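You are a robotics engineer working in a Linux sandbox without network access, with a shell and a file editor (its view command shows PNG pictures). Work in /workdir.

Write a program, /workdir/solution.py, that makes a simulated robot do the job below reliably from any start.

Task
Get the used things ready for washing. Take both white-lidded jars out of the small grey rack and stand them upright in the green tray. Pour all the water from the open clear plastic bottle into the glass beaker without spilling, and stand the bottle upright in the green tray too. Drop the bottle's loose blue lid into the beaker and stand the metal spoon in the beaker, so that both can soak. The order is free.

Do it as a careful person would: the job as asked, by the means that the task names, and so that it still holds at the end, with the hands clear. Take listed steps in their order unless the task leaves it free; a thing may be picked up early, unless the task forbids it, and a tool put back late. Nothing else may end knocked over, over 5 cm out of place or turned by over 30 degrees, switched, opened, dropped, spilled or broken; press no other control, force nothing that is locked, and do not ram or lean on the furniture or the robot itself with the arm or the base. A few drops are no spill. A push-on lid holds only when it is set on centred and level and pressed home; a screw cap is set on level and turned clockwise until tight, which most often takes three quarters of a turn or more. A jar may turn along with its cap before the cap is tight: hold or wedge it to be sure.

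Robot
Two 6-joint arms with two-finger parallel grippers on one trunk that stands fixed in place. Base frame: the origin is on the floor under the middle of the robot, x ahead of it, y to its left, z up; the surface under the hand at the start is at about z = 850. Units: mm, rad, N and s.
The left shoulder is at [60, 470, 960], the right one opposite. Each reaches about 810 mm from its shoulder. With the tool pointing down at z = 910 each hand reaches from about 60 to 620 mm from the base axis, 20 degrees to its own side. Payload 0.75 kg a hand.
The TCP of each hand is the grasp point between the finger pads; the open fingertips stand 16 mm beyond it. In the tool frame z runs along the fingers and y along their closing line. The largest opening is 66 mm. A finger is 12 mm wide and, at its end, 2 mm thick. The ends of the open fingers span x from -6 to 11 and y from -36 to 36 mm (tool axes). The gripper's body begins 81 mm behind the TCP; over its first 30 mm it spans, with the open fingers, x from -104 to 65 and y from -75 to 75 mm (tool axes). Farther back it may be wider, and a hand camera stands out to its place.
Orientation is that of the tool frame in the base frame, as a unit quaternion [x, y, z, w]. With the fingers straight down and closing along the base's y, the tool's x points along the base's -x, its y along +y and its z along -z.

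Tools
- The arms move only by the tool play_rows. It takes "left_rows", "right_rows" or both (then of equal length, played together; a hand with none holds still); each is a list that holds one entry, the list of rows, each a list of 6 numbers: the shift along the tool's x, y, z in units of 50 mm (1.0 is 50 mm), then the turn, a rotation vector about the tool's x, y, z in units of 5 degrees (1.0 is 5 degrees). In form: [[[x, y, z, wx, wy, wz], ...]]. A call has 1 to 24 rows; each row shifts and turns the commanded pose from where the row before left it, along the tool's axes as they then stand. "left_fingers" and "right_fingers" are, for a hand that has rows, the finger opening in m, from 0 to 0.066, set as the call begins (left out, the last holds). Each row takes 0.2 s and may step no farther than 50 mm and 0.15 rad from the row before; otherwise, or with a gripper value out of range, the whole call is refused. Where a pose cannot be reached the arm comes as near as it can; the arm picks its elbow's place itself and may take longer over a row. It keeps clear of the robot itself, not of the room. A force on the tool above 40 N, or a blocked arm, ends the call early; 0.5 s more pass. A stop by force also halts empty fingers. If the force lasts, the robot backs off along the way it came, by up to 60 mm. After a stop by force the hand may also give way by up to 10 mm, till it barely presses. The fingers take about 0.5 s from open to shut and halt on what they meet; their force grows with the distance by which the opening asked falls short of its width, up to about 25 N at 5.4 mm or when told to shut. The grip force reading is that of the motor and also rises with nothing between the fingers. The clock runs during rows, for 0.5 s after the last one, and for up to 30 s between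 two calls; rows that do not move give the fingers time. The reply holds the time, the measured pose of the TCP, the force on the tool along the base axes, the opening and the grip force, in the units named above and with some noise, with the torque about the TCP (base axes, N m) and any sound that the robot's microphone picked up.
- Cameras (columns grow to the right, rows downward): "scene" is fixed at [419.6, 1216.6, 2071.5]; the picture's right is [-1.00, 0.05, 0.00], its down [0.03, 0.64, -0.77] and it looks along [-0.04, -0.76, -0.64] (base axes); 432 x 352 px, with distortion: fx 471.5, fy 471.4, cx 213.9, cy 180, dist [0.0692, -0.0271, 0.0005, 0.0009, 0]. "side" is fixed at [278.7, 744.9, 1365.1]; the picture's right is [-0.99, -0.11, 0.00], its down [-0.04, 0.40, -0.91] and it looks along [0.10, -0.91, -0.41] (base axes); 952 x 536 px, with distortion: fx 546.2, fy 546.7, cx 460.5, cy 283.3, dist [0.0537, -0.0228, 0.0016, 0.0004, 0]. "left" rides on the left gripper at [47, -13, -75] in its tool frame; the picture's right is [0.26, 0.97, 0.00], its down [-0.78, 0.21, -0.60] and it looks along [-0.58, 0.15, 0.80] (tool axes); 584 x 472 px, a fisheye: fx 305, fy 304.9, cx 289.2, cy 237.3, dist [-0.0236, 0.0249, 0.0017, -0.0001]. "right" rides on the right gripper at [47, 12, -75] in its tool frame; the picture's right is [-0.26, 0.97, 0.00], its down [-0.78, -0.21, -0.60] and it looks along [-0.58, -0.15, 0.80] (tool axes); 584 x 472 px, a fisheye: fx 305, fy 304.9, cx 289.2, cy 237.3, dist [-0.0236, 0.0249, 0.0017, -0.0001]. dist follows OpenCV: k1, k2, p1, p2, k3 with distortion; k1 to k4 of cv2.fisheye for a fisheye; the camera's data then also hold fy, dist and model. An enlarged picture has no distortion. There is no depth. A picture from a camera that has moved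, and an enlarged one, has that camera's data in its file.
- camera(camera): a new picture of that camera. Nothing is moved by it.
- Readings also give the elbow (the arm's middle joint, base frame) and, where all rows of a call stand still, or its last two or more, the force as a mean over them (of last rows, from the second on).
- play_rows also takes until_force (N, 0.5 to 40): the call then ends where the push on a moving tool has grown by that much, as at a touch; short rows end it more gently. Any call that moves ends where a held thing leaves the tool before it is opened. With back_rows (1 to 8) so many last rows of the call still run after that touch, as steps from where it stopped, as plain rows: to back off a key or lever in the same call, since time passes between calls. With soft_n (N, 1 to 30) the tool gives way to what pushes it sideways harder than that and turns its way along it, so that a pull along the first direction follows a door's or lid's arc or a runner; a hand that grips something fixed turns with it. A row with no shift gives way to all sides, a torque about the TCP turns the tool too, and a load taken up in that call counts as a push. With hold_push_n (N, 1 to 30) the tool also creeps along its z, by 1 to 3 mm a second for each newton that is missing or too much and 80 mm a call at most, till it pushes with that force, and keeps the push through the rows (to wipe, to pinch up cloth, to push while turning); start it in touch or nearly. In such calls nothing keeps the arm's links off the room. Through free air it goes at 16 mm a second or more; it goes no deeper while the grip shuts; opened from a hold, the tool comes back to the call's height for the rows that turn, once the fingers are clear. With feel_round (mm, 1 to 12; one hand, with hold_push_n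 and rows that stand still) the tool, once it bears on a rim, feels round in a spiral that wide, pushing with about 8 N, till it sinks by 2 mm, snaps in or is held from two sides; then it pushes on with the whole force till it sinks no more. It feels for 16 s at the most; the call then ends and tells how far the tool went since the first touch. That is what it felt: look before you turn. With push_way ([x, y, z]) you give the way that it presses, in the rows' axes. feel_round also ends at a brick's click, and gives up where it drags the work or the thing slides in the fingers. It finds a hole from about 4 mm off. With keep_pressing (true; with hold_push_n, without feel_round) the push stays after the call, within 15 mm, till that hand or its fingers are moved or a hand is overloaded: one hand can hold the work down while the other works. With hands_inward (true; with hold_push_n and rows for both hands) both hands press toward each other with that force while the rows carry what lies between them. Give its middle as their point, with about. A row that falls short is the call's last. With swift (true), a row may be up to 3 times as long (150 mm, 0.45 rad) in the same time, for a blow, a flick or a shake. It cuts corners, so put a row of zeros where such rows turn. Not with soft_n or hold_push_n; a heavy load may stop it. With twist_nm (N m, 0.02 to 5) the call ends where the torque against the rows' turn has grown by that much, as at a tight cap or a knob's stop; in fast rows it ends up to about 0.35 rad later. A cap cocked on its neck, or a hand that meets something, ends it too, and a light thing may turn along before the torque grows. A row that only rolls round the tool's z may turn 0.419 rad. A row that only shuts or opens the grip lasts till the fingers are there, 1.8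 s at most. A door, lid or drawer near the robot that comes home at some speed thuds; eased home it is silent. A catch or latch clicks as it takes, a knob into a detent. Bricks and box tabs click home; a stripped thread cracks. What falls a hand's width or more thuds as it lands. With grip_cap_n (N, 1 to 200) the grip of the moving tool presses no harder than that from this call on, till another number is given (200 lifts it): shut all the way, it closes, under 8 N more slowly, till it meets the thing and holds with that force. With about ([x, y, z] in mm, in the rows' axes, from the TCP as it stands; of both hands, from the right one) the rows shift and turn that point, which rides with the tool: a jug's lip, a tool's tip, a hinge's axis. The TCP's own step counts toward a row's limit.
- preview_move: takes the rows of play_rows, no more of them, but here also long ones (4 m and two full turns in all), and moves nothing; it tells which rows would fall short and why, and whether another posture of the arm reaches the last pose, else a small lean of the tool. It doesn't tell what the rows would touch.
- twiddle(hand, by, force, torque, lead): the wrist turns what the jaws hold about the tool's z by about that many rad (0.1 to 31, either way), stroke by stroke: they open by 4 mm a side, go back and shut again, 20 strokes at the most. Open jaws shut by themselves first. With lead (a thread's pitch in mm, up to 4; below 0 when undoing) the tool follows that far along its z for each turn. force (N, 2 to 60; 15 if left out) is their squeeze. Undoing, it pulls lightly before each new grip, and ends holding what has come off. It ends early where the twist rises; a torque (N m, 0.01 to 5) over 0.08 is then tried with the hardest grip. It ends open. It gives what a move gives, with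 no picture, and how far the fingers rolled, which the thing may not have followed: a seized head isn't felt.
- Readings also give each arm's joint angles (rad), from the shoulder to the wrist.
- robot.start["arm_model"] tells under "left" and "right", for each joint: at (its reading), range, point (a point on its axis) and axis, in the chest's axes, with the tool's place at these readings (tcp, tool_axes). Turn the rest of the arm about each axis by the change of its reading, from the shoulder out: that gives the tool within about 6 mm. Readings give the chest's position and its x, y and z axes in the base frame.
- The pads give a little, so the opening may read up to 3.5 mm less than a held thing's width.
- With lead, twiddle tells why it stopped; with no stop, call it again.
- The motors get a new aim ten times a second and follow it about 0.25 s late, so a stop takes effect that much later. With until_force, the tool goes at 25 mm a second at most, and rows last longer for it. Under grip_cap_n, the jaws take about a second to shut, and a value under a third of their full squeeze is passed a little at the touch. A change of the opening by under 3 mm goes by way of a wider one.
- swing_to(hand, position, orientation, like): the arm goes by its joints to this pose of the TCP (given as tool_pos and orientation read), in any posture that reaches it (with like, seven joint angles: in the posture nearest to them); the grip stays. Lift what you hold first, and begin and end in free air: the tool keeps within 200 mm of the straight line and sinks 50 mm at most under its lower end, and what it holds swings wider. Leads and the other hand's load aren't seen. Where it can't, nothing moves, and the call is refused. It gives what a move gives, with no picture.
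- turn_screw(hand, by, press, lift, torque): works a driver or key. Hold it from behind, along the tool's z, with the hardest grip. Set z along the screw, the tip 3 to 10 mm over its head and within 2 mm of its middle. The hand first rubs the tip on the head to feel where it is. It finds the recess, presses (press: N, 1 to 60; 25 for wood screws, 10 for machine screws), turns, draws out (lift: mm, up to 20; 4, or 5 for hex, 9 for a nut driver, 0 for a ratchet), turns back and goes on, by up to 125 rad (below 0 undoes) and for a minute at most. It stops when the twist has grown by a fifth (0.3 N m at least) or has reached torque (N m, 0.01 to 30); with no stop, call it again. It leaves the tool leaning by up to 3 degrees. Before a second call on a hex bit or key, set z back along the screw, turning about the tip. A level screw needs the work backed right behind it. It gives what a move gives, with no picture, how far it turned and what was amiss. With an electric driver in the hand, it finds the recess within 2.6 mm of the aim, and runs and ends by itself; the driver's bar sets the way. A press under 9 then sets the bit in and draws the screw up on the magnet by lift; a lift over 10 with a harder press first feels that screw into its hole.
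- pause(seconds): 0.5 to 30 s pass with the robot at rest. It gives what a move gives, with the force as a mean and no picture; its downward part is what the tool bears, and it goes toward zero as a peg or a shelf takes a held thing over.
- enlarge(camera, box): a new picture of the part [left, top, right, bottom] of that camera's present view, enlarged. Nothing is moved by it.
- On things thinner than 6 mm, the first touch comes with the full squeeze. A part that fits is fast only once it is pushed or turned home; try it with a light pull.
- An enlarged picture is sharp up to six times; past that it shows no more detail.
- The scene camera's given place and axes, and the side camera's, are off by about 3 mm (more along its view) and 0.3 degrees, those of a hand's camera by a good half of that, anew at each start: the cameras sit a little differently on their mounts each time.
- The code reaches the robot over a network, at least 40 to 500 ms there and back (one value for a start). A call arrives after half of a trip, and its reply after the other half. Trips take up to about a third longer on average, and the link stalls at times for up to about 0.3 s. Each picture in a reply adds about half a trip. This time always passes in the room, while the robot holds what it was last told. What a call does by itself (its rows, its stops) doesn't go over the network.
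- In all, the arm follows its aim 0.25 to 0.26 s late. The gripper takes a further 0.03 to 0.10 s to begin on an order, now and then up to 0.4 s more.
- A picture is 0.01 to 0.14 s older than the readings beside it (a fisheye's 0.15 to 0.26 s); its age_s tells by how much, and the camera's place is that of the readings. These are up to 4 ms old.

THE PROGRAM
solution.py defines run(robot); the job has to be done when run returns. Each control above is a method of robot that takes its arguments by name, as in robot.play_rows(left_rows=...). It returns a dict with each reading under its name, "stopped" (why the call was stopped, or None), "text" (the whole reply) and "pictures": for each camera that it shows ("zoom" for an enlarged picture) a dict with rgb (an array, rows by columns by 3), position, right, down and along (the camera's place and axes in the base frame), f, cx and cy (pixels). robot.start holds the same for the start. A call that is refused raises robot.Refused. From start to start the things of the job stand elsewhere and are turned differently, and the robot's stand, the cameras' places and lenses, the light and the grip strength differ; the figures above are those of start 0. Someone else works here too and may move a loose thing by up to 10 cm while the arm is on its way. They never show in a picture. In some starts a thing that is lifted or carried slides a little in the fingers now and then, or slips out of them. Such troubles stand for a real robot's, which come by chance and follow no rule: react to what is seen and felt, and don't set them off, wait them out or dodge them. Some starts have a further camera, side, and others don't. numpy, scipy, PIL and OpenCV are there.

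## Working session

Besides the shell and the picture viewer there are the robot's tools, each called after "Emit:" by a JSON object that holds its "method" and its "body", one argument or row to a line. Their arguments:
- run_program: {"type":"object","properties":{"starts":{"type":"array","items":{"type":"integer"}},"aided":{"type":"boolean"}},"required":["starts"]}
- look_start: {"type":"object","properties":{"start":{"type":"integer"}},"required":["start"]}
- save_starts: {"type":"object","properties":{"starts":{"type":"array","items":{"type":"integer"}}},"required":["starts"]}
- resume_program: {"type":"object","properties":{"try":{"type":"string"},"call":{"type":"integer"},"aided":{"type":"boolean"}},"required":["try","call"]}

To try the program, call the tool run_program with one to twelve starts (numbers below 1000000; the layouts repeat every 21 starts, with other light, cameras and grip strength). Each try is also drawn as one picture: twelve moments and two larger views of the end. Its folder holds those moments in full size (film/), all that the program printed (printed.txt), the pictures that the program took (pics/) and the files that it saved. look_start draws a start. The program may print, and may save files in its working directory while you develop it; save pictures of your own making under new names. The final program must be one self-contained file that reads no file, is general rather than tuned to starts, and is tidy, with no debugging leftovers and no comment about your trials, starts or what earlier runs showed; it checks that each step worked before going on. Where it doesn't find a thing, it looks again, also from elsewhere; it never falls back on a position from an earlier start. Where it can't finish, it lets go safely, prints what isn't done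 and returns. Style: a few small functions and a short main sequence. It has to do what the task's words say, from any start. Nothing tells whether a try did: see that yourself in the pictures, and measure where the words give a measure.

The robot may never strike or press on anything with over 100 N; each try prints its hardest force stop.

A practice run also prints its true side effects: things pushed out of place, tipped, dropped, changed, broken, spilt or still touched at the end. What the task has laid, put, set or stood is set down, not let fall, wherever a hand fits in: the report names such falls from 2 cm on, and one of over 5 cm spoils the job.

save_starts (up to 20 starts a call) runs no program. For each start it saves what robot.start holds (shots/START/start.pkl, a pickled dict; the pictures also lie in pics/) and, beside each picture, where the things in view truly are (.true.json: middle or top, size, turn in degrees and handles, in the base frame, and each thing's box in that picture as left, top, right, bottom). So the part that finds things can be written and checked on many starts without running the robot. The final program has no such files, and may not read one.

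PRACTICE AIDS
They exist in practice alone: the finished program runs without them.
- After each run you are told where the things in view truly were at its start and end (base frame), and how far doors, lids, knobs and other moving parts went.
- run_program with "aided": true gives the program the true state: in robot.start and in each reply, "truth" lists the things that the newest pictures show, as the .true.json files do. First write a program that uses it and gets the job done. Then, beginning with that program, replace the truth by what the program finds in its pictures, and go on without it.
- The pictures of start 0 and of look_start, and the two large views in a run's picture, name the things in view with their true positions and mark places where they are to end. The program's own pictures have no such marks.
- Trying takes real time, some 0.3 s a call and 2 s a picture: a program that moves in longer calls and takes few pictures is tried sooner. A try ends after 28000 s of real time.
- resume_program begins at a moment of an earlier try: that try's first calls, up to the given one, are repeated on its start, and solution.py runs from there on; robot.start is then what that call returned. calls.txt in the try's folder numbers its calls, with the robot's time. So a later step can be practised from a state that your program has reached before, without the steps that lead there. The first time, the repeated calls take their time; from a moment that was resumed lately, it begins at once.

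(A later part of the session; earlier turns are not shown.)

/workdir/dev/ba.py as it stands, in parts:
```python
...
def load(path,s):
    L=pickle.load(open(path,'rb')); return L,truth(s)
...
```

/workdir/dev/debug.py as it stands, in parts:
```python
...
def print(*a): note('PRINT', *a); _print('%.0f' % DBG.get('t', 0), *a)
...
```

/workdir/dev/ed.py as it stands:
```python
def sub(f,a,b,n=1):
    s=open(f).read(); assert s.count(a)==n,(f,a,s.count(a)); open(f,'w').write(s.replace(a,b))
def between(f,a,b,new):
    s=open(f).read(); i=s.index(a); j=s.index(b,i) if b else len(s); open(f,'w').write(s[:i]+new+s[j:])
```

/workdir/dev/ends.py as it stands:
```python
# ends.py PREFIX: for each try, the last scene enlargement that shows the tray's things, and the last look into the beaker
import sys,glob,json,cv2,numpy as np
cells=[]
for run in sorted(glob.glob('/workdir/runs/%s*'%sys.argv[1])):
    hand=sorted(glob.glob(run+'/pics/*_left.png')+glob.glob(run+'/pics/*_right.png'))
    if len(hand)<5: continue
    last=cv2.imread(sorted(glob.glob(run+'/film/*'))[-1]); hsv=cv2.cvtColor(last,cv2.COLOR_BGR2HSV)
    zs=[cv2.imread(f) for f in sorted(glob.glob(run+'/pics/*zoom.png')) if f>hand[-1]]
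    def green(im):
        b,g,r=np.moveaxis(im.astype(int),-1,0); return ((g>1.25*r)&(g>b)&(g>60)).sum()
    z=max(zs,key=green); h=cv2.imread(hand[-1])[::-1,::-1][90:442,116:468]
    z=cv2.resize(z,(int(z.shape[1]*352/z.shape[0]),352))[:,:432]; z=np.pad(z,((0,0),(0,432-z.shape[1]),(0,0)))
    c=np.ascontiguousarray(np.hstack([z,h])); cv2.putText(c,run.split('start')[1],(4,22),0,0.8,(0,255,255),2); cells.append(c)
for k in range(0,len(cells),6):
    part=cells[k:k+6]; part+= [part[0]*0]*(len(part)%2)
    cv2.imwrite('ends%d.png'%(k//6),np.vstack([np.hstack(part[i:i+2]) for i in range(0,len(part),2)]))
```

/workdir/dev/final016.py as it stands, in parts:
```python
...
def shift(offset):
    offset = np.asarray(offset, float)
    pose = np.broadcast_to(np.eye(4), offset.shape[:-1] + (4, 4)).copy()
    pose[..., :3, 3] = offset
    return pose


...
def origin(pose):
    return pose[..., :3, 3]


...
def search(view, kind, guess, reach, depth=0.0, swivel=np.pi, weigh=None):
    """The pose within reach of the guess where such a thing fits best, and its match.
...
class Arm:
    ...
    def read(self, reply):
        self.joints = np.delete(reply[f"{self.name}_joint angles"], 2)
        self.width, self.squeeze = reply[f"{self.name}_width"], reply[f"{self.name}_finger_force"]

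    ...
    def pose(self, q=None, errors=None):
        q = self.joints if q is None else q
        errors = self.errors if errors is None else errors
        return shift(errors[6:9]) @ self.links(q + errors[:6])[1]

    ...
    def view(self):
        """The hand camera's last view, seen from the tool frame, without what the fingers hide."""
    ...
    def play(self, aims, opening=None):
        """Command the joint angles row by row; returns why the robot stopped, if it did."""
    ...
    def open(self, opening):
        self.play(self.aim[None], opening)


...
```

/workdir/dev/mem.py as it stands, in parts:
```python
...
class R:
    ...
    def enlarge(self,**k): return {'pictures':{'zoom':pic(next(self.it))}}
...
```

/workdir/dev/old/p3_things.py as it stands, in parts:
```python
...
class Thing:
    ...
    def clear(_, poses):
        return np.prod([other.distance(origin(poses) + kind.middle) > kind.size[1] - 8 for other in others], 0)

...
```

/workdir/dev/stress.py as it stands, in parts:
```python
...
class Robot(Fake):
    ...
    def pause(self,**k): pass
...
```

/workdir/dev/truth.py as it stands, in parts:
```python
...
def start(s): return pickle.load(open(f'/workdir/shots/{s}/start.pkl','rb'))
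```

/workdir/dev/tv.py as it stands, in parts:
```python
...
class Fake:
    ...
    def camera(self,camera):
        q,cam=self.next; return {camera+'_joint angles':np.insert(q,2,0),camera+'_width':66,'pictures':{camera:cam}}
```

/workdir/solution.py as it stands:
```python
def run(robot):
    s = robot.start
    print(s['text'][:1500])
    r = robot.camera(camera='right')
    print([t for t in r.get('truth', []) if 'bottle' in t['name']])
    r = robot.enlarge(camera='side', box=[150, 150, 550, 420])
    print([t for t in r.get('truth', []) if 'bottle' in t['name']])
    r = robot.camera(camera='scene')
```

Emit:
{"method": "resume_program", "body": {
  "try": "016_start96",
  "call": 26,
  "aided": true
}}

```text
start 96: the program ran to its end; ended at 79 s after 3 calls; force stops 0; side effects: water bottle is still touched; picture: runs/017_start96/film.png
truly, at the start (base frame, mm): rinse water bottle middle [586.0, -283.0, 897.0], turned 5.0 degrees; lab beaker middle [459.0, -90.0, 897.0], turned -93.0 degrees; jar tray top [589.0, 115.0, 854.0], turned -61.0 degrees; slurry jar middle [401.0, 180.0, 878.0], turned -90.0 degrees; sample jar middle [401.0, 100.0, 878.0], turned -50.0 degrees; water bottle lid middle [320.0, 40.0, 855.0], turned -90.0 degrees; powder spoon middle [329.0, -413.0, 857.0], turned -36.0 degrees; ethanol pump middle [595.0, 450.0, 1046.0], slid to -0.0 (shut 0.0, open 20.0); mixer start button middle [384.0, -753.0, 890.0], slid to -0.0 (shut 0.0, open 4.0); mixer hood middle [500.0, -745.0, 977.0], turned to -0.0 degrees (shut 0.0, open 80.0); mixer time dial middle [379.0, -794.0, 888.0], turned to 0.0 degrees (shut 0.0, open 90.0); mixer cup middle [500.0, -745.0, 940.0], turned to -0.0 degrees (shut 0.0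, open 360.0); emergency stop button middle [580.0, -540.0, 1093.0], slid to 0.0 (shut 0.0, open 8.0); jar mixer middle [495.0, -745.0, 900.0], turned -90.0 degrees; ethanol dispenser middle [571.0, 450.0, 936.0], turned -90.0 degrees; jar lid middle [401.0, 180.0, 901.0], turned -90.0 degrees
truly, at the end (base frame, mm): rinse water bottle middle [582.0, -283.0, 937.0], turned 1.0 degrees; lab beaker middle [459.0, -90.0, 897.0], turned -93.0 degrees; jar tray top [589.0, 115.0, 854.0], turned -61.0 degrees; slurry jar middle [401.0, 180.0, 878.0], turned -90.0 degrees; sample jar middle [401.0, 100.0, 878.0], turned -50.0 degrees; water bottle lid middle [320.0, 40.0, 855.0], turned -90.0 degrees; powder spoon middle [329.0, -413.0, 857.0], turned -36.0 degrees; back button middle [602.0, -375.0, 1018.0], slid to -0.0 (shut 0.0, open 4.0); next button middle [602.0, -430.0, 1018.0], slid to -0.0 (shut 0.0, open 4.0); cell light switch middle [597.0, -485.0, 1016.0], turned to 90.0 degrees (shut 0.0, open 90.0); crucible middle [533.0, -495.0, 872.0], turned -90.0 degrees; crucible middle [777.0, -159.0, 905.0], turned 58.0 degrees; firing tray middle [535.0, -520.0, 857.0], turned -92.0 degrees; crucible middle [776.0, -122.0, 905.0], turned -16.0 degrees; crucible holder middle [795.0, -140.0, 900.0], turned -89.0 degrees; crucible middle [814.0, -159.0, 905.0], turned 95.0 degrees
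truly, parts that move: ethanol pump slides from 0 (shut) to 20 (open) mm: -0 at the start, -0 to -0 on the way, -0 at the end; mixer start button slides from 0 (shut) to 4 (open) mm: -0 at the start, -0 to -0 on the way, -0 at the end; mixer hood turns from 0 (shut) to 80 (open) degrees: -0 at the start, -0 to -0 on the way, -0 at the end; mixer time dial turns from 0 (shut) to 90 (open) degrees: 0 at the start, 0 to 0 on the way, 0 at the end; mixer cup turns from 0 (shut) to 360 (open) degrees: -0 at the start, -0 to -0 on the way, -0 at the end; emergency stop button slides from 0 (shut) to 8 (open) mm: 0 at the start, 0 to 0 on the way, 0 at the end; lab balance tare button slides from 0 (shut) to 2 (open) mm: -0 at the start, -0 to -0 on the way, -0 at the end; cell power switch turns from 0 (shut) to 90 (open) degrees: 90 at the start, 90 to 90 on the way, 90 at the end
t: 78.2
left_tool_pos: [74.7, 816.5, 1145.3]
left_orientation: [0.71, -0.704, 0.001, 0.003]
left_contact_force: [-0.8, -1.2, 0.0]
left_moment: [0.04, 0.0, -0.01]
left_width: 66.0
left_finger_force: 0.2
left_joint angles: [-1.527, 0.003, 0.0, 1.279, -0.002, 1.866, 0.051]
left_elbow: [62.9, 530.1, 1259.8]
right_tool_pos: [592.5, -277.9, 941.6]
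right_orientation: [0.25, 0.858, -0.147, 0.424]
right_contact_force: [0.5, -1.8, -9.4]
right_moment: [0.09, -0.21, 0.35]
right_width: 47.3
right_finger_force: 31.6
right_joint angles: [0.616, 0.588, 0.0, 1.377, -1.035, 1.077, 1.663]
right_elbow: [236.1, -345.1, 1177.0]
right joints allow a turn about the tool's z of: [1.396, -4.712]
chest position: [0.1, 0.2, 960.0]
chest axes: [[1.0, 0.0, 0.0], [0.0, 1.0, 0.0], [0.0, 0.0, 1.0]]
[{'name': 'rinse water bottle', 'centre': [582.0, -283.0, 937.0], 'size': [51.0, 51.0, 94.0], 'yaw': 1.0, 'tilt': 1, 'foot_top_z': [889.0, 984.0]}, {'name': 'water bottle lid', 'centre': [320.0, 40.0, 855.0], 'size': [38.0, 38.0, 11.0], 'yaw': -90.0, 'tilt': 0, 'foot_top_z': [850.0, 861.0]}]
[{'name': 'rinse water bottle', 'centre': [582.0, -283.0, 937.0], 'size': [51.0, 51.0, 94.0], 'yaw': 1.0, 'tilt': 1, 'foot_top_z': [889.0, 984.0]}, {'name': 'water bottle lid', 'centre': [320.0, 40.0, 855.0], 'size': [38.0, 38.0, 11.0], 'yaw': -90.0, 'tilt': 0, 'foot_top_z': [850.0, 861.0]}]
```

```bash
cd /workdir; ls runs/017_start96/pics; cd dev; python3 - <<'E'
import cv2,glob,numpy as np
fs=['/workdir/runs/016_start96/pics/026_right.png']+sorted(glob.glob('/workdir/runs/017_start96/pics/*.png'))
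print(fs)
ims=[cv2.imread(f) for f in fs if 'right' in f or 'zoom' in f]
ims=[cv2.resize(i,(int(i.shape[1]*420/i.shape[0]),420)) for i in ims]
cv2.imwrite('out.png',np.hstack([ims[0],*ims[-2:]]))
E
```

```text
035_right.json
035_right.png
036_zoom.json
036_zoom.png
037_scene.json
037_scene.png
['/workdir/runs/016_start96/pics/026_right.png', '/workdir/runs/017_start96/pics/035_right.png', '/workdir/runs/017_start96/pics/036_zoom.png', '/workdir/runs/017_start96/pics/037_scene.png']
```

View /workdir/dev/out.png

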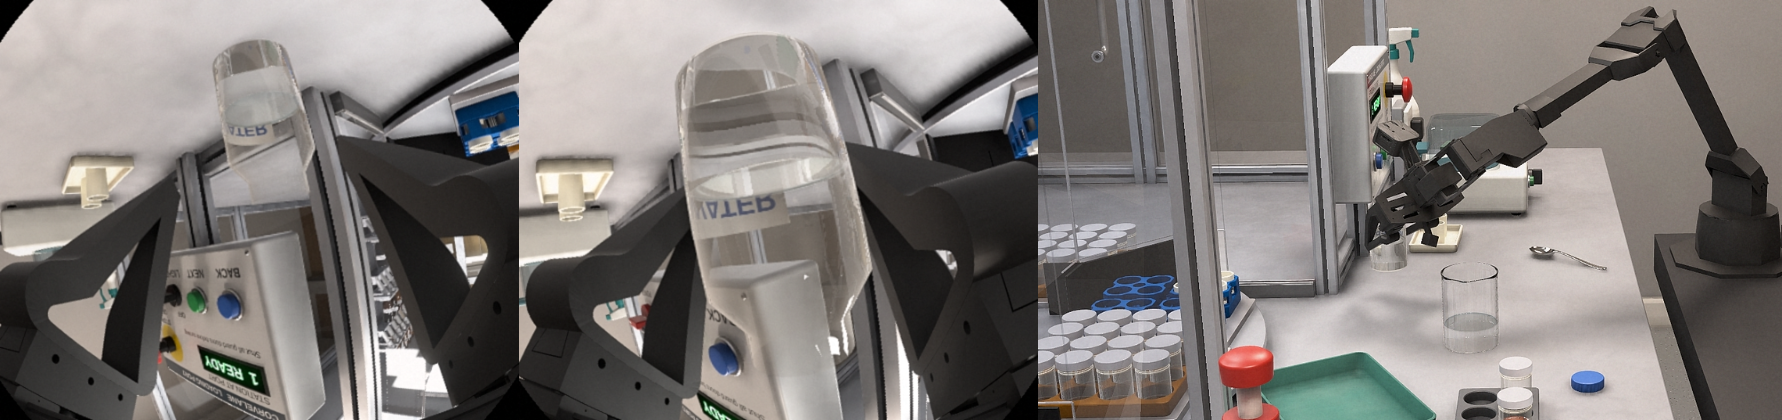

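Emit:
{"method": "resume_program", "body": {
  "try": "016_start96",
  "call": 27,
  "aided": true
}}

```text
start 96: the program ran to its end; ended at 82 s after 3 calls; force stops 0; side effects: water bottle tipped; spilled 45 ml or g; something was spilt; picture: runs/018_start96/film.png
truly, at the start (base frame, mm): rinse water bottle middle [586.0, -283.0, 897.0], turned 5.0 degrees; lab beaker middle [459.0, -90.0, 897.0], turned -93.0 degrees; jar tray top [589.0, 115.0, 854.0], turned -61.0 degrees; slurry jar middle [401.0, 180.0, 878.0], turned -90.0 degrees; sample jar middle [401.0, 100.0, 878.0], turned -50.0 degrees; water bottle lid middle [320.0, 40.0, 855.0], turned -90.0 degrees; powder spoon middle [329.0, -413.0, 857.0], turned -36.0 degrees; ethanol pump middle [595.0, 450.0, 1046.0], slid to -0.0 (shut 0.0, open 20.0); mixer start button middle [384.0, -753.0, 890.0], slid to -0.0 (shut 0.0, open 4.0); mixer hood middle [500.0, -745.0, 977.0], turned to -0.0 degrees (shut 0.0, open 80.0); mixer time dial middle [379.0, -794.0, 888.0], turned to 0.0 degrees (shut 0.0, open 90.0); mixer cup middle [500.0, -745.0, 940.0], turned to -0.0 degrees (shut 0.0, open 360.0); emergency stop button middle [580.0, -540.0, 1093.0], slid to 0.0 (shut 0.0, open 8.0); jar mixer middle [495.0, -745.0, 900.0], turned -90.0 degrees; ethanol dispenser middle [571.0, 450.0, 936.0], turned -90.0 degrees; jar lid middle [401.0, 180.0, 901.0], turned -90.0 degrees
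truly, at the end (base frame, mm): rinse water bottle middle [440.0, -237.0, 876.0], turned 91.0 degrees; lab beaker middle [459.0, -90.0, 897.0], turned -93.0 degrees; jar tray top [589.0, 115.0, 854.0], turned -61.0 degrees; slurry jar middle [401.0, 180.0, 878.0], turned -90.0 degrees; sample jar middle [401.0, 100.0, 878.0], turned -50.0 degrees; water bottle lid middle [320.0, 40.0, 855.0], turned -90.0 degrees; powder spoon middle [329.0, -413.0, 857.0], turned -36.0 degrees; back button middle [602.0, -375.0, 1018.0], slid to -0.0 (shut 0.0, open 4.0); next button middle [602.0, -430.0, 1018.0], slid to -0.0 (shut 0.0, open 4.0); cell light switch middle [597.0, -485.0, 1016.0], turned to 90.0 degrees (shut 0.0, open 90.0); crucible middle [533.0, -495.0, 872.0], turned -90.0 degrees; emergency stop button middle [580.0, -540.0, 1093.0], slid to 0.0 (shut 0.0, open 8.0); cell power switch middle [598.0, -540.0, 1016.0], turned to 90.0 degrees (shut 0.0, open 90.0); firing tray middle [535.0, -520.0, 857.0], turned -92.0 degrees; crucible middle [533.0, -540.0, 872.0], turned -53.0 degrees; jar lid middle [401.0, 100.0, 901.0], turned -50.0 degrees
truly, parts that move: ethanol pump slides from 0 (shut) to 20 (open) mm: -0 at the start, -0 to -0 on the way, -0 at the end; mixer start button slides from 0 (shut) to 4 (open) mm: -0 at the start, -0 to -0 on the way, -0 at the end; mixer hood turns from 0 (shut) to 80 (open) degrees: -0 at the start, -0 to -0 on the way, -0 at the end; mixer time dial turns from 0 (shut) to 90 (open) degrees: 0 at the start, 0 to 0 on the way, 0 at the end; mixer cup turns from 0 (shut) to 360 (open) degrees: -0 at the start, -0 to -0 on the way, -0 at the end; emergency stop button slides from 0 (shut) to 8 (open) mm: 0 at the start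, 0 to 0 on the way, 0 at the end; back button slides from 0 (shut) to 4 (open) mm: -0 at the start, -0 to -0 on the way, -0 at the end; next button slides from 0 (shut) to 4 (open) mm: -0 at the start, -0 to -0 on the way, -0 at the end
t: 81.3
left_tool_pos: [74.7, 816.5, 1145.3]
left_orientation: [0.71, -0.704, 0.001, 0.003]
left_contact_force: [-0.9, -1.1, 0.1]
left_moment: [0.03, -0.01, -0.02]
left_width: 66.0
left_finger_force: 0.2
left_joint angles: [-1.527, 0.003, 0.0, 1.279, -0.002, 1.866, 0.051]
left_elbow: [62.9, 530.1, 1259.8]
right_tool_pos: [419.7, -239.1, 1046.7]
right_orientation: [-0.013, 0.953, -0.054, 0.296]
right_contact_force: [-9.9, -9.7, -3.9]
right_moment: [-0.19, 0.26, -0.15]
right_width: 0.0
right_finger_force: 24.7
right_joint angles: [0.792, -0.012, 0.0, 1.752, -0.559, 1.091, 0.951]
right_elbow: [99.1, -430.1, 1261.0]
right joints allow a turn about the tool's z of: [2.094, -4.014]
chest position: [0.1, 0.2, 960.0]
chest axes: [[1.0, -0.0001, 0.0], [0.0001, 1.0, 0.0], [0.0, 0.0, 1.0]]
stopped in row 12 (right hand): the held thing left the tool; the commanded pose is now the measured one
[{'name': 'rinse water bottle', 'centre': [440.0, -237.0, 876.0], 'size': [51.0, 51.0, 94.0], 'yaw': 91.0, 'tilt': 90, 'foot_top_z': [848.0, 904.0]}, {'name': 'water bottle lid', 'centre': [320.0, 40.0, 855.0], 'size': [38.0, 38.0, 11.0], 'yaw': -90.0, 'tilt': 0, 'foot_top_z': [850.0, 861.0]}]
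[{'name': 'rinse water bottle', 'centre': [440.0, -237.0, 876.0], 'size': [51.0, 51.0, 94.0], 'yaw': 91.0, 'tilt': 90, 'foot_top_z': [848.0, 904.0]}, {'name': 'water bottle lid', 'centre': [320.0, 40.0, 855.0], 'size': [38.0, 38.0, 11.0], 'yaw': -90.0, 'tilt': 0, 'foot_top_z': [850.0, 861.0]}]
```

```bash
cd /workdir/dev; cat > probe_tail.py <<'E'

import pickle
np.set_printoptions(suppress=True, precision=1, linewidth=200)
def trace(*a): pass
class Wrap:
    def __init__(s, r):
        s._r = r; s.start = pickle.loads(bytes.fromhex(START)); s.start['pictures'] = {n: dict(c) for n, c in s.start['pictures'].items()}
    def __getattr__(s, n): return getattr(s._r, n)
def run(robot):
    arm = Arm(Wrap(robot), 'right'); arm.read(robot.start); arm.aim = arm.joints
    def show(tag):
        r = robot.camera(camera='right'); t = [t for t in r.get('truth', []) if t['name'] == 'rinse water bottle']
        p = robot.pause(seconds=0.5); arm.read(p); P = arm.pose()
        print(tag, 't', p['t'], 'w', arm.width, 'F', arm.squeeze, 'tcp', origin(P), t and (t[0]['centre'], t[0]['tilt'], (t[0]['centre'] - origin(P)) @ P[:3, :3]))
    show('lifted')
    a, b = arm.joints, np.array([0.792, -0.012, 1.752, -0.559, 1.091, 0.951])
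    for k in range(1, 7):
        stop = arm.play(np.linspace(arm.aim, a + (b - a) * k / 6, 3)[1:]); show(f'{k} {stop}')
        if stop: break
E
python3 - <<'E'
import pickle,glob
s=pickle.load(open('/workdir/shots/12/start.pkl','rb'))
for c in s['pictures'].values(): c.pop('rgb')
import numpy as np
def plain(x):
    if isinstance(x,dict): return {k:plain(v) for k,v in x.items()}
    if isinstance(x,np.ndarray): return x.tolist()
    return x
src=''.join(open(f).read() for f in sorted(glob.glob('p[1-4]_*.py')))
open('../solution.py','w').write(src+'START=%r\n'%pickle.dumps(plain(s)).hex()+open('probe_tail.py').read())
E
cat > t17.py <<'E'
# in-hand place of the bottle from a hand picture
from tv import *; import json; from PIL import Image
arm=Arm(Fake(12),'right')
d=json.load(open(sys.argv[1][:-4]+'.json')); d['rgb']=np.array(Image.open(sys.argv[1]).convert('RGB'))
arm.camera=d; arm.width=47.3; v=arm.view(); v.clear[:]=1
for g in GRIPS[BOTTLE]:
    v.frame=g@arm.mount
    P,sc=fit([v],BOTTLE,lambda x: shift(x),(14,8,14),2.0)
    print('pitch %.0f'%(np.arcsin(-g[2,2])/DEG),'score %.2f'%sc,origin(P))
E
python3 t17.py /workdir/runs/017_start96/pics/035_right.png
```

```text
pitch 25 score 0.39 [ 8.1 -0.2 -6.2]
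pitch 32 score 0.43 [-8.2  0.1  2.4]
pitch 40 score 0.60 [-5.5  0.1  0.1]
pitch 20 score 0.34 [11.5 -3.4  1.6]
```

Emit:
{"method": "resume_program", "body": {
  "try": "016_start96",
  "call": 26,
  "aided": true
}}

```text
start 96: the program ran to its end; ended at 89 s after 14 calls; force stops 0; side effects: water bottle tipped; spilled 45 ml or g; water bottle was dropped, not set down; something was spilt; picture: runs/019_start96/film.png
truly, at the start (base frame, mm): rinse water bottle middle [586.0, -283.0, 897.0], turned 5.0 degrees; lab beaker middle [459.0, -90.0, 897.0], turned -93.0 degrees; jar tray top [589.0, 115.0, 854.0], turned -61.0 degrees; slurry jar middle [401.0, 180.0, 878.0], turned -90.0 degrees; sample jar middle [401.0, 100.0, 878.0], turned -50.0 degrees; water bottle lid middle [320.0, 40.0, 855.0], turned -90.0 degrees; powder spoon middle [329.0, -413.0, 857.0], turned -36.0 degrees; ethanol pump middle [595.0, 450.0, 1046.0], slid to -0.0 (shut 0.0, open 20.0); mixer start button middle [384.0, -753.0, 890.0], slid to -0.0 (shut 0.0, open 4.0); mixer hood middle [500.0, -745.0, 977.0], turned to -0.0 degrees (shut 0.0, open 80.0); mixer time dial middle [379.0, -794.0, 888.0], turned to 0.0 degrees (shut 0.0, open 90.0); mixer cup middle [500.0, -745.0, 940.0], turned to -0.0 degrees (shut 0.0, open 360.0); emergency stop button middle [580.0, -540.0, 1093.0], slid to 0.0 (shut 0.0, open 8.0); jar mixer middle [495.0, -745.0, 900.0], turned -90.0 degrees; ethanol dispenser middle [571.0, 450.0, 936.0], turned -90.0 degrees; jar lid middle [401.0, 180.0, 901.0], turned -90.0 degrees
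truly, at the end (base frame, mm): rinse water bottle middle [480.0, -283.0, 876.0], turned -69.0 degrees; lab beaker middle [459.0, -90.0, 897.0], turned -93.0 degrees; jar tray top [589.0, 115.0, 854.0], turned -61.0 degrees; slurry jar middle [401.0, 180.0, 878.0], turned -90.0 degrees; sample jar middle [401.0, 100.0, 878.0], turned -50.0 degrees; water bottle lid middle [320.0, 40.0, 855.0], turned -90.0 degrees; powder spoon middle [329.0, -413.0, 857.0], turned -36.0 degrees; back button middle [602.0, -375.0, 1018.0], slid to -0.0 (shut 0.0, open 4.0); next button middle [602.0, -430.0, 1018.0], slid to -0.0 (shut 0.0, open 4.0); cell light switch middle [597.0, -485.0, 1016.0], turned to 90.0 degrees (shut 0.0, open 90.0); crucible middle [533.0, -495.0, 872.0], turned -90.0 degrees; cell power switch middle [598.0, -540.0, 1016.0], turned to 90.0 degrees (shut 0.0, open 90.0); crucible middle [777.0, -159.0, 905.0], turned 58.0 degrees; firing tray middle [535.0, -520.0, 857.0], turned -92.0 degrees; emergency stop button middle [580.0, -540.0, 1093.0], slid to 0.0 (shut 0.0, open 8.0); crucible middle [533.0, -540.0, 872.0], turned -53.0 degrees
truly, parts that move: ethanol pump slides from 0 (shut) to 20 (open) mm: -0 at the start, -0 to -0 on the way, -0 at the end; mixer start button slides from 0 (shut) to 4 (open) mm: -0 at the start, -0 to -0 on the way, -0 at the end; mixer hood turns from 0 (shut) to 80 (open) degrees: -0 at the start, -0 to -0 on the way, -0 at the end; mixer time dial turns from 0 (shut) to 90 (open) degrees: 0 at the start, 0 to 0 on the way, 0 at the end; mixer cup turns from 0 (shut) to 360 (open) degrees: -0 at the start, -0 to -0 on the way, -0 at the end; emergency stop button slides from 0 (shut) to 8 (open) mm: 0 at the start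, 0 to 0 on the way, 0 at the end; back button slides from 0 (shut) to 4 (open) mm: -0 at the start, -0 to -0 on the way, -0 at the end; next button slides from 0 (shut) to 4 (open) mm: -0 at the start, -0 to -0 on the way, -0 at the end
lifted t 79.5 w 47.3 F 32.0 tcp [ 592.6 -277.1  942.6] ([582.0, -283.0, 937.0], 1, array([  8.1, -10.6,  -0.8]))
1 None t 81.9 w 47.3 F 31.3 tcp [ 569.9 -264.5  970.5] ([560.0, -269.0, 966.0], 3, array([ 8. , -8.6, -1.7]))
2 None t 84.3 w 47.3 F 32.0 tcp [ 542.6 -254.6  991.6] ([532.0, -258.0, 988.0], 7, array([ 8.7, -7.2, -3.1]))
3 None t 87.0 w 0.0 F 24.3 tcp [ 511.2 -249.3 1011.2] ([475.0, -270.0, 876.0], 90, array([115.5, -17.7,  79.8]))
4 stopped in row 1 (right hand): the held thing left the tool; the commanded pose is now the measured one t 89.1 w 0.0 F 24.6 tcp [ 510.3 -249.6 1013.1] ([480.0, -283.0, 876.0], 90, array([110.4, -27.8,  88.7]))
```

```bash
cd /workdir/runs; cp ../dev/final016.py ../solution.py; python3 - <<'E'
import glob,re,numpy as np
for f in sorted(glob.glob('01[0-4]*/trace.txt')):
    last=None
    for l in open(f):
        if ' grasp ' in l: last=None; g=l
        if ' plan ' in l: p=l
        m=re.search(r'in hand (.*) call (\d+) \[(.*)\] tilt off (\S+) w (\S+) z (\S+)',l)
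        if m and m[1]!='spoon':
            d=np.array(m[3].split(),float)
            if last is not None and last[0]==m[1] and (np.linalg.norm(d-last[1])>6.5 or abs(float(m[4])-last[2])>5): print(f[:11],m[1],'call',m[2],last[1],'->',d,'tilt',last[2],m[4],'w',last[3],m[5],'z',m[6],re.search(r'pitch \S+',p)[0],'g',re.search(r'call \d+',g)[0])
            last=m[1],d,float(m[4]),m[5]
E
grep -H "slipped\|left the tool" */trace.txt | cut -c1-170
```

```text
010_start11 bottle call 39 [-1.6 -2.3 -1.2] -> [-2.2  4.6  0.2] tilt -1.0 -2 w 49.6 49.6 z 956.0 pitch 20 g call 36
010_start11 bottle call 42 [-2.2  4.6  0.2] -> [ 3.4 -1.  -3.9] tilt -2.0 0 w 49.6 49.6 z 1159.0 pitch 20 g call 36
010_start11 bottle call 43 [ 3.4 -1.  -3.9] -> [ 4.  -6.9  5.8] tilt 0.0 -1 w 49.6 49.6 z 1211.0 pitch 20 g call 36
010_start11 bottle call 55 [ 4.  -6.9  5.8] -> [3.6 1.9 2.7] tilt -1.0 -1 w 49.6 49.6 z 1090.0 pitch 20 g call 36
010_start11 bottle call 69 [1.6 1.7 0.6] -> [-6.  -1.8 -0.4] tilt -1.0 0 w 49.2 49.2 z 943.0 pitch 20 g call 36
010_start5/ bottle call 31 [-1.6 -0.3 -2. ] -> [ 6.5 -2.3  4.7] tilt -0.0 6 w 49.0 49.0 z 1002.0 pitch 20 g call 25
010_start5/ bottle call 32 [ 6.5 -2.3  4.7] -> [ 4.  -1.6  3.5] tilt 6.0 -5 w 49.0 49.0 z 976.0 pitch 20 g call 25
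010_start5/ bottle call 39 [ 4.  -1.6  3.5] -> [ 7.3 -2.2  4.8] tilt -5.0 7 w 49.0 48.6 z 1002.0 pitch 20 g call 25
010_start5/ bottle call 40 [ 7.3 -2.2  4.8] -> [ 6.7 -0.9  2.8] tilt 7.0 -2 w 48.6 48.6 z 1019.0 pitch 20 g call 25
010_start5/ bottle call 44 [ 6.7 -0.9  2.8] -> [ 7.6 -1.7  2.7] tilt -2.0 6 w 48.6 48.6 z 1034.0 pitch 20 g call 25
010_start5/ first jar call 76 [-1.7  1.7 -4.1] -> [-1.9 -4.9 -7.5] tilt 0.0 -0 w 32.8 32.8 z 923.0 pitch 40 g call 70
010_start8/ bottle call 43 [-1.2 -1.8 -2.1] -> [ 2.3  0.5 -7.9] tilt 0.0 0 w 48.3 46.9 z 942.0 pitch 20 g call 27
010_start9/ bottle call 33 [-4.3 -3.  -2.8] -> [ 1.7  1.  -0.4] tilt -0.0 -5 w 48.8 48.8 z 1073.0 pitch 20 g call 27
010_start9/ bottle call 44 [-0.5 -2.6 -1.7] -> [-0.9 -2.7 -0.6] tilt -1.0 5 w 48.8 48.8 z 1013.0 pitch 20 g call 27
010_start9/ bottle call 45 [-0.9 -2.7 -0.6] -> [-2.7 -0.8 -2.3] tilt 5.0 -3 w 48.8 48.8 z 982.0 pitch 20 g call 27
010_start9/ bottle call 52 [-2.7 -0.8 -2.3] -> [-2.  -2.4 -1.3] tilt -3.0 5 w 48.8 48.4 z 1015.0 pitch 20 g call 27
010_start9/ bottle call 53 [-2.  -2.4 -1.3] -> [ 1.8 -1.4 -1.9] tilt 5.0 -4 w 48.4 48.4 z 1051.0 pitch 20 g call 27
010_start9/ bottle call 57 [ 1.8 -1.4 -1.9] -> [ 2.1 -1.7 -2.7] tilt -4.0 8 w 48.4 48.4 z 934.0 pitch 20 g call 27
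011_start12 bottle call 33 [2.5 1.6 2.5] -> [-2.9  0.8  5.2] tilt 1.0 18 w 49.0 49.0 z 1062.0 pitch 40 g call 27
011_start13 bottle call 32 [-2.8 -1.4 -1.6] -> [-5.6  0.9  7.2] tilt -0.0 16 w 49.0 49.0 z 1071.0 pitch 40 g call 26
011_start14 bottle call 37 [3.9 0.5 0.4] -> [4.5 0.1 1.3] tilt 4.0 -2 w 47.6 47.6 z 978.0 pitch 20 g call 27
011_start14 bottle call 44 [4.5 0.1 1.3] -> [ 3.9  0.4 -0. ] tilt -2.0 5 w 47.6 47.2 z 1009.0 pitch 20 g call 27
011_start14 bottle call 45 [ 3.9  0.4 -0. ] -> [ 4.8 -1.2  2.5] tilt 5.0 -5 w 47.2 47.2 z 1100.0 pitch 20 g call 27
011_start14 bottle call 52 [ 4.8 -1.2  2.5] -> [ 1.7 -2.3  2.2] tilt -5.0 5 w 47.2 47.2 z 937.0 pitch 20 g call 27
011_start14 bottle call 59 [ 1.7 -2.3  2.2] -> [11.2 -2.2  6.2] tilt 5.0 -5 w 47.2 47.2 z 937.0 pitch 20 g call 27
011_start14 bottle call 60 [11.2 -2.2  6.2] -> [ 9.5 -0.6  6.6] tilt -5.0 10 w 47.2 47.2 z 1064.0 pitch 20 g call 27
011_start14 bottle call 61 [ 9.5 -0.6  6.6] -> [ 9.5 -1.7  4.7] tilt 10.0 -15 w 47.2 47.2 z 1030.0 pitch 20 g call 27
011_start14 bottle call 64 [ 9.5 -1.7  4.7] -> [25.7 -0.5  1.9] tilt -15.0 -35 w 47.2 47.2 z 1030.0 pitch 20 g call 27
011_start14 bottle call 173 [24.5 -0.9  3.3] -> [27.9  4.7  2.8] tilt -34.0 -33 w 47.2 47.2 z 950.0 pitch 45 g call 151
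011_start14 bottle call 181 [25.1 -0.5  1.9] -> [46.   2.5  0.6] tilt -34.0 -44 w 47.2 47.2 z 953.0 pitch 45 g call 151
011_start14 bottle call 183 [46.   2.5  0.6] -> [48.9  2.6 -2.8] tilt -44.0 -66 w 47.2 46.8 z 881.0 pitch 45 g call 151
011_start14 bottle call 188 [48.2 11.9 -1.1] -> [15.9 23.3 47.9] tilt -66.0 -72 w 65.6 65.6 z 876.0 pitch 45 g call 185
011_start15 bottle call 32 [-0.6 -7.3 -3.4] -> [-9.2  5.9  1.9] tilt 0.0 -0 w 48.4 48.3 z 1071.0 pitch 32 g call 29
011_start15 bottle call 35 [-9.2  5.9  1.9] -> [-5.  -0.5 -3.2] tilt -0.0 1 w 48.3 48.3 z 1020.0 pitch 32 g call 29
011_start15 bottle call 39 [-5.  -0.5 -3.2] -> [ 3.4 -2.3  6.3] tilt 1.0 3 w 48.3 48.3 z 1007.0 pitch 32 g call 29
011_start15 bottle call 42 [ 3.4 -2.3  6.3] -> [-4.3 -5.9  6.5] tilt 3.0 -2 w 48.3 48.4 z 975.0 pitch 32 g call 29
011_start15 bottle call 44 [-4.3 -5.9  6.5] -> [-9.4  0.7 -2. ] tilt -2.0 -2 w 48.4 48.0 z 1001.0 pitch 32 g call 29
011_start15 bottle call 48 [-9.4  0.7 -2. ] -> [-2.  -5.1  8. ] tilt -2.0 -2 w 48.0 48.0 z 989.0 pitch 32 g call 29
011_start15 bottle call 50 [ 2.5 -3.1  6.9] -> [-8.8 -2.3  6.3] tilt 3.0 -2 w 48.0 48.0 z 1111.0 pitch 32 g call 29
011_start15 bottle call 56 [-5.1 -6.5  9.2] -> [ 9.5 -7.3 12.5] tilt -1.0 2 w 47.9 47.9 z 925.0 pitch 32 g call 29
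011_start15 bottle call 63 [ 9.5 -7.3 12.5] -> [-5.5 -4.8 11.4] tilt 2.0 -1 w 47.9 47.9 z 1078.0 pitch 32 g call 29
011_start15 bottle call 66 [-5.5 -4.8 11.4] -> [10.4 -6.8 12.7] tilt -1.0 2 w 47.9 47.7 z 925.0 pitch 32 g call 29
011_start15 first jar call 91 [-7.1 -5.2  3.7] -> [ 3.4 -5.3  7.1] tilt 1.0 2 w 33.2 33.2 z 910.0 pitch 40 g call 85
011_start16 bottle call 34 [ 2.7 -3.1  0.6] -> [-1.8 -0.  -3.5] tilt -1.0 -1 w 48.1 48.1 z 1013.0 pitch 20 g call 28
011_start20 bottle call 28 [-0.5  0.4 -0.9] -> [3.2 2.  4.6] tilt -0.0 -1 w 49.3 49.3 z 1061.0 pitch 40 g call 25
011_start20 second jar call 110 [ 1.2  0.2 -1.2] -> [-2.1 -4.8  1.9] tilt 1.0 -0 w 34.2 34.2 z 989.0 pitch 52 g call 107
011_start21 bottle call 63 [ 2.1  1.6 -3.1] -> [18.6  0.1  0.4] tilt 0.0 -10 w 47.4 47.4 z 938.0 pitch 20 g call 29
011_start21 bottle call 64 [18.6  0.1  0.4] -> [19.1  0.1  0.4] tilt -10.0 4 w 47.4 47.4 z 1067.0 pitch 20 g call 29
011_start21 bottle call 65 [19.1  0.1  0.4] -> [19.   1.4 -0.2] tilt 4.0 -10 w 47.4 47.4 z 1067.0 pitch 20 g call 29
011_start21 bottle call 73 [19.   1.4 -0.2] -> [-0.2  1.4  1.2] tilt -10.0 3 w 47.4 47.4 z 938.0 pitch 20 g call 29
011_start8/ bottle call 54 [ 4.9 -0.6 -7.6] -> [ 8.5 -0.2  2. ] tilt 2.0 4 w 47.3 47.3 z 1025.0 pitch 20 g call 48
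011_start8/ bottle call 60 [ 8.5 -0.2  2. ] -> [-6.4  2.5  3.5] tilt 4.0 -2 w 47.3 47.3 z 1056.0 pitch 20 g call 48
011_start8/ bottle call 64 [-6.3 -2.6  1.3] -> [1.6 0.8 5.5] tilt 1.0 0 w 47.3 47.3 z 978.0 pitch 20 g call 48
011_start8/ bottle call 71 [1.6 0.8 5.5] -> [ 1.9  1.4 -1.3] tilt 0.0 2 w 47.3 45.9 z 1011.0 pitch 20 g call 48
011_start8/ bottle call 85 [-0.3 -1.4 -5.8] -> [-7.6 -1.6 -0.7] tilt 2.0 3 w 45.2 45.2 z 950.0 pitch 20 g call 48
012_start30 bottle call 42 [ 0.4 -1.8 -3.5] -> [ 2.5  1.9 -9.6] tilt 0.0 -2 w 47.1 46.3 z 1013.0 pitch 20 g call 30
013_start42 bottle call 40 [1.7 0.3 4.4] -> [3.6 0.8 3.9] tilt -4.0 5 w 48.3 48.3 z 1011.0 pitch 20 g call 26
013_start42 bottle call 41 [3.6 0.8 3.9] -> [3.5 2.  3.9] tilt 5.0 -5 w 48.3 48.3 z 1068.0 pitch 20 g call 26
013_start42 bottle call 48 [3.5 2.  3.9] -> [3.8 0.3 2.2] tilt -5.0 5 w 48.3 48.3 z 935.0 pitch 20 g call 26
013_start44 bottle call 46 [2.9 1.  3.5] -> [6.7 0.1 9.7] tilt -1.0 1 w 48.2 48.2 z 928.0 pitch 25 g call 25
014_start44 bottle call 38 [-0.3 -3.8  2. ] -> [3.1 0.2 6.1] tilt 1.0 0 w 48.2 48.2 z 1001.0 pitch 25 g call 25
014_start51 bottle call 31 [ 2.   0.4 -4.9] -> [ 4.1 -0.4 -8.9] tilt -2.0 5 w 47.0 45.4 z 1016.0 pitch 20 g call 26
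014_start51 bottle call 36 [ 4.1 -0.4 -8.9] -> [ 5.3  2.2 -9.4] tilt 5.0 -4 w 45.4 45.4 z 991.0 pitch 20 g call 26
014_start51 bottle call 41 [ 4.6  1.3 -9.6] -> [ 3.4  0.2 -8.8] tilt -3.0 6 w 45.2 45.2 z 1016.0 pitch 20 g call 26
014_start51 bottle call 42 [ 3.4  0.2 -8.8] -> [  6.3   0.4 -10.1] tilt 6.0 -5 w 45.2 45.0 z 1089.0 pitch 20 g call 26
014_start51 bottle call 49 [  6.3   0.4 -10.1] -> [ 5.1 -0.  -9.9] tilt -5.0 5 w 45.0 45.0 z 938.0 pitch 20 g call 26
014_start53 bottle call 29 [2.3 1.6 1.4] -> [4.4 2.  1.6] tilt -2.0 4 w 48.8 48.8 z 1013.0 pitch 40 g call 23
014_start53 bottle call 33 [4.4 2.  1.6] -> [ 3.6 -0.5  3.5] tilt 4.0 -3 w 48.8 48.8 z 979.0 pitch 40 g call 23
014_start53 bottle call 38 [ 3.6 -0.5  3.5] -> [2.5 1.7 1. ] tilt -3.0 4 w 48.8 48.4 z 1015.0 pitch 40 g call 23
014_start53 bottle call 39 [2.5 1.7 1. ] -> [3.2 1.7 2. ] tilt 4.0 -4 w 48.4 48.4 z 1108.0 pitch 40 g call 23
014_start53 bottle call 45 [3.2 1.7 2. ] -> [4.7 2.8 6.8] tilt -4.0 3 w 48.4 48.4 z 931.0 pitch 40 g call 23
011_start14/trace.txt:370.6 PRINT Trouble: the bottle slipped out of the fingers
011_start14/trace.txt:428.5 PRINT Trouble: the spoon slipped out of the fingers
011_start18/trace.txt:301.7 PRINT Trouble: the spoon slipped out of the fingers
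011_start18/trace.txt:302.5 STOP call 177 play_rows stopped in row 1 (right hand): the held thing left the tool; the commanded pose is now the measured one
011_start18/trace.txt:341.0 STOP call 202 play_rows stopped in row 18 (right hand): the held thing left the tool; the commanded pose is now the measured one
011_start18/trace.txt:341.0 PRINT Trouble: the spoon slipped out of the fingers
011_start8/trace.txt: 74.2 PRINT Trouble: the bottle slipped out of the fingers
012_start30/trace.txt:333.5 PRINT Trouble: the spoon slipped out of the fingers
012_start30/trace.txt:334.4 STOP call 176 play_rows stopped in row 1 (right hand): the held thing left the tool; the commanded pose is now the measured one
013_start30/trace.txt:367.1 STOP call 184 play_rows stopped in row 12 (right hand): the held thing left the tool; the commanded pose is now the measured one
013_start30/trace.txt:367.1 PRINT Trouble: the spoon slipped out of the fingers
```

```bash
cd /workdir/dev; cat > mkprobe.py <<'E'
import pickle,glob,sys,numpy as np
s=pickle.load(open('/workdir/shots/%s/start.pkl'%sys.argv[1],'rb'))
for c in s['pictures'].values(): c.pop('rgb')
def plain(x):
    if isinstance(x,dict): return {k:plain(v) for k,v in x.items()}
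    return x.tolist() if isinstance(x,np.ndarray) else x
src=''.join(open(f).read() for f in sorted(glob.glob('p[1-4]_*.py')))
open('../solution.py','w').write(src+'START=%r\n'%pickle.dumps(plain(s)).hex()+open('probe_tail.py').read())
E
python3 - <<'E'
from ed import *
between('probe_tail.py','    def show(tag):',None,'''    def show(tag):
        r = robot.enlarge(camera='side', box=[300, 170, 520, 330]); t = [t for t in r.get('truth', []) if t['name'] == 'rinse water bottle']
        P = arm.pose()
        print(tag, 'w', arm.width, 'F', arm.squeeze, 'tcp', origin(P), t and (t[0]['centre'], t[0]['tilt'], (t[0]['centre'] - origin(P)) @ P[:3, :3]))
    show('lifted')
    a, b = arm.joints, np.array([0.792, -0.012, 1.752, -0.559, 1.091, 0.951])
    for k in [2, 4, 6, 8, *range(9, 20)]:
        stop = arm.play((a + (b - a) * k / 24)[None]); show(f'{k} {stop}')
        if stop or arm.width < 5: break
''')
E
python3 mkprobe.py 12
```

```text
(no output)
```

Emit:
{"method": "resume_program", "body": {
  "try": "016_start96",
  "call": 26,
  "aided": true
}}

```text
start 96: the program ran to its end; ended at 86 s after 15 calls; force stops 0; side effects: none; picture: runs/020_start96/film.png
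truly, at the start (base frame, mm): rinse water bottle middle [586.0, -283.0, 897.0], turned 5.0 degrees; lab beaker middle [459.0, -90.0, 897.0], turned -93.0 degrees; jar tray top [589.0, 115.0, 854.0], turned -61.0 degrees; slurry jar middle [401.0, 180.0, 878.0], turned -90.0 degrees; sample jar middle [401.0, 100.0, 878.0], turned -50.0 degrees; water bottle lid middle [320.0, 40.0, 855.0], turned -90.0 degrees; powder spoon middle [329.0, -413.0, 857.0], turned -36.0 degrees; ethanol pump middle [595.0, 450.0, 1046.0], slid to -0.0 (shut 0.0, open 20.0); mixer start button middle [384.0, -753.0, 890.0], slid to -0.0 (shut 0.0, open 4.0); mixer hood middle [500.0, -745.0, 977.0], turned to -0.0 degrees (shut 0.0, open 80.0); mixer time dial middle [379.0, -794.0, 888.0], turned to 0.0 degrees (shut 0.0, open 90.0); mixer cup middle [500.0, -745.0, 940.0], turned to -0.0 degrees (shut 0.0, open 360.0); emergency stop button middle [580.0, -540.0, 1093.0], slid to 0.0 (shut 0.0, open 8.0); jar mixer middle [495.0, -745.0, 900.0], turned -90.0 degrees; ethanol dispenser middle [571.0, 450.0, 936.0], turned -90.0 degrees; jar lid middle [401.0, 180.0, 901.0], turned -90.0 degrees
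truly, at the end (base frame, mm): rinse water bottle middle [528.0, -268.0, 897.0], turned 14.0 degrees; lab beaker middle [459.0, -90.0, 897.0], turned -93.0 degrees; jar tray top [589.0, 115.0, 854.0], turned -61.0 degrees; slurry jar middle [401.0, 180.0, 878.0], turned -90.0 degrees; sample jar middle [401.0, 100.0, 878.0], turned -50.0 degrees; water bottle lid middle [320.0, 40.0, 855.0], turned -90.0 degrees; powder spoon middle [329.0, -413.0, 857.0], turned -36.0 degrees; back button middle [602.0, -375.0, 1018.0], slid to -0.0 (shut 0.0, open 4.0); next button middle [602.0, -430.0, 1018.0], slid to -0.0 (shut 0.0, open 4.0); cell light switch middle [597.0, -485.0, 1016.0], turned to 90.0 degrees (shut 0.0, open 90.0); crucible middle [533.0, -495.0, 872.0], turned -90.0 degrees; crucible middle [777.0, -159.0, 905.0], turned 58.0 degrees; cell power switch middle [598.0, -540.0, 1016.0], turned to 90.0 degrees (shut 0.0, open 90.0); firing tray middle [535.0, -520.0, 857.0], turned -92.0 degrees; emergency stop button middle [580.0, -540.0, 1093.0], slid to 0.0 (shut 0.0, open 8.0); crucible middle [776.0, -122.0, 905.0], turned -16.0 degrees
truly, parts that move: ethanol pump slides from 0 (shut) to 20 (open) mm: -0 at the start, -0 to -0 on the way, -0 at the end; mixer start button slides from 0 (shut) to 4 (open) mm: -0 at the start, -0 to -0 on the way, -0 at the end; mixer hood turns from 0 (shut) to 80 (open) degrees: -0 at the start, -0 to -0 on the way, -0 at the end; mixer time dial turns from 0 (shut) to 90 (open) degrees: 0 at the start, 0 to 0 on the way, 0 at the end; mixer cup turns from 0 (shut) to 360 (open) degrees: -0 at the start, -0 to -0 on the way, -0 at the end; emergency stop button slides from 0 (shut) to 8 (open) mm: 0 at the start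, 0 to 0 on the way, 0 at the end; back button slides from 0 (shut) to 4 (open) mm: -0 at the start, -0 to -0 on the way, -0 at the end; next button slides from 0 (shut) to 4 (open) mm: -0 at the start, -0 to -0 on the way, -0 at the end
lifted w 47.3 F 31.6 tcp [ 593.  -278.1  942.1] ([582.0, -283.0, 937.0], 1, array([ 8.3, -9.9, -1.9]))
2 None w 47.3 F 32.5 tcp [ 582.9 -270.6  959.1] ([572.0, -275.0, 954.0], 2, array([ 8.6, -9.3, -2.1]))
4 None w 47.3 F 31.8 tcp [ 570.1 -265.   970.5] ([559.0, -269.0, 966.0], 4, array([ 8.8, -8.7, -2.7]))
6 None w 47.3 F 31.8 tcp [ 555.8 -261.4  980.9] ([544.0, -265.0, 976.0], 5, array([ 9.9, -8.3, -3. ]))
8 None w 47.3 F 31.8 tcp [ 542.6 -255.5  992. ] ([531.0, -260.0, 988.0], 6, array([ 9.3, -8.6, -3.2]))
9 None w 47.3 F 31.3 tcp [ 535.6 -255.1  996.1] ([524.0, -258.0, 993.0], 7, array([ 9.2, -7. , -4.3]))
10 None w 48.3 F 0.0 tcp [ 528.8 -251.1 1001.9] ([527.0, -268.0, 897.0], 0, array([72.5, -7. , 77.3]))
11 stopped in row 1 (right hand): the held thing left the tool; the commanded pose is now the measured one w 0.0 F 24.5 tcp [ 525.2 -251.8 1005.6] ([528.0, -268.0, 897.0], 0, array([72.3, -4.1, 82.7]))
```

```bash
cd /workdir; cp dev/final016.py solution.py; cd dev; python3 - <<'E'
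import glob,cv2,numpy as np,json
rows=[]
for s in (63,71,91):
    fs=sorted(glob.glob('/workdir/runs/016_start%d/pics/*_left.png'%s)+glob.glob('/workdir/runs/016_start%d/pics/*_right.png'%s))
    zs=[json.load(open(f[:-4]+'.json'))['position'][2] for f in fs]
    calls=[l.split() for l in open('/workdir/runs/016_start%d/calls.txt'%s)]
    # first picture after the lid's check that is followed by a survey
    allp=sorted(glob.glob('/workdir/runs/016_start%d/pics/*.png'%s))
    idx=[i for i,f in enumerate(fs) if i>len(fs)*0.6 and allp.index(f)+4<len(allp) and all('zoom' in g for g in allp[allp.index(f)+1:allp.index(f)+5]) and zs[i]<975]
    i=idx[0]; print(s,[f[-13:] for f in fs[i-1:i+3]])
    rows.append(np.hstack([cv2.resize(cv2.imread(f),(390,315)) for f in fs[i-1:i+3]]))
cv2.imwrite('out.png',np.vstack(rows))
E
python3 ends.py 016
```

```text
63 ['184_right.png', '190_right.png', '211_right.png', '216_right.png']
71 ['187_right.png', '192_right.png', '212_right.png', '217_right.png']
91 ['178_right.png', '183_right.png', '201_right.png', '206_right.png']
```

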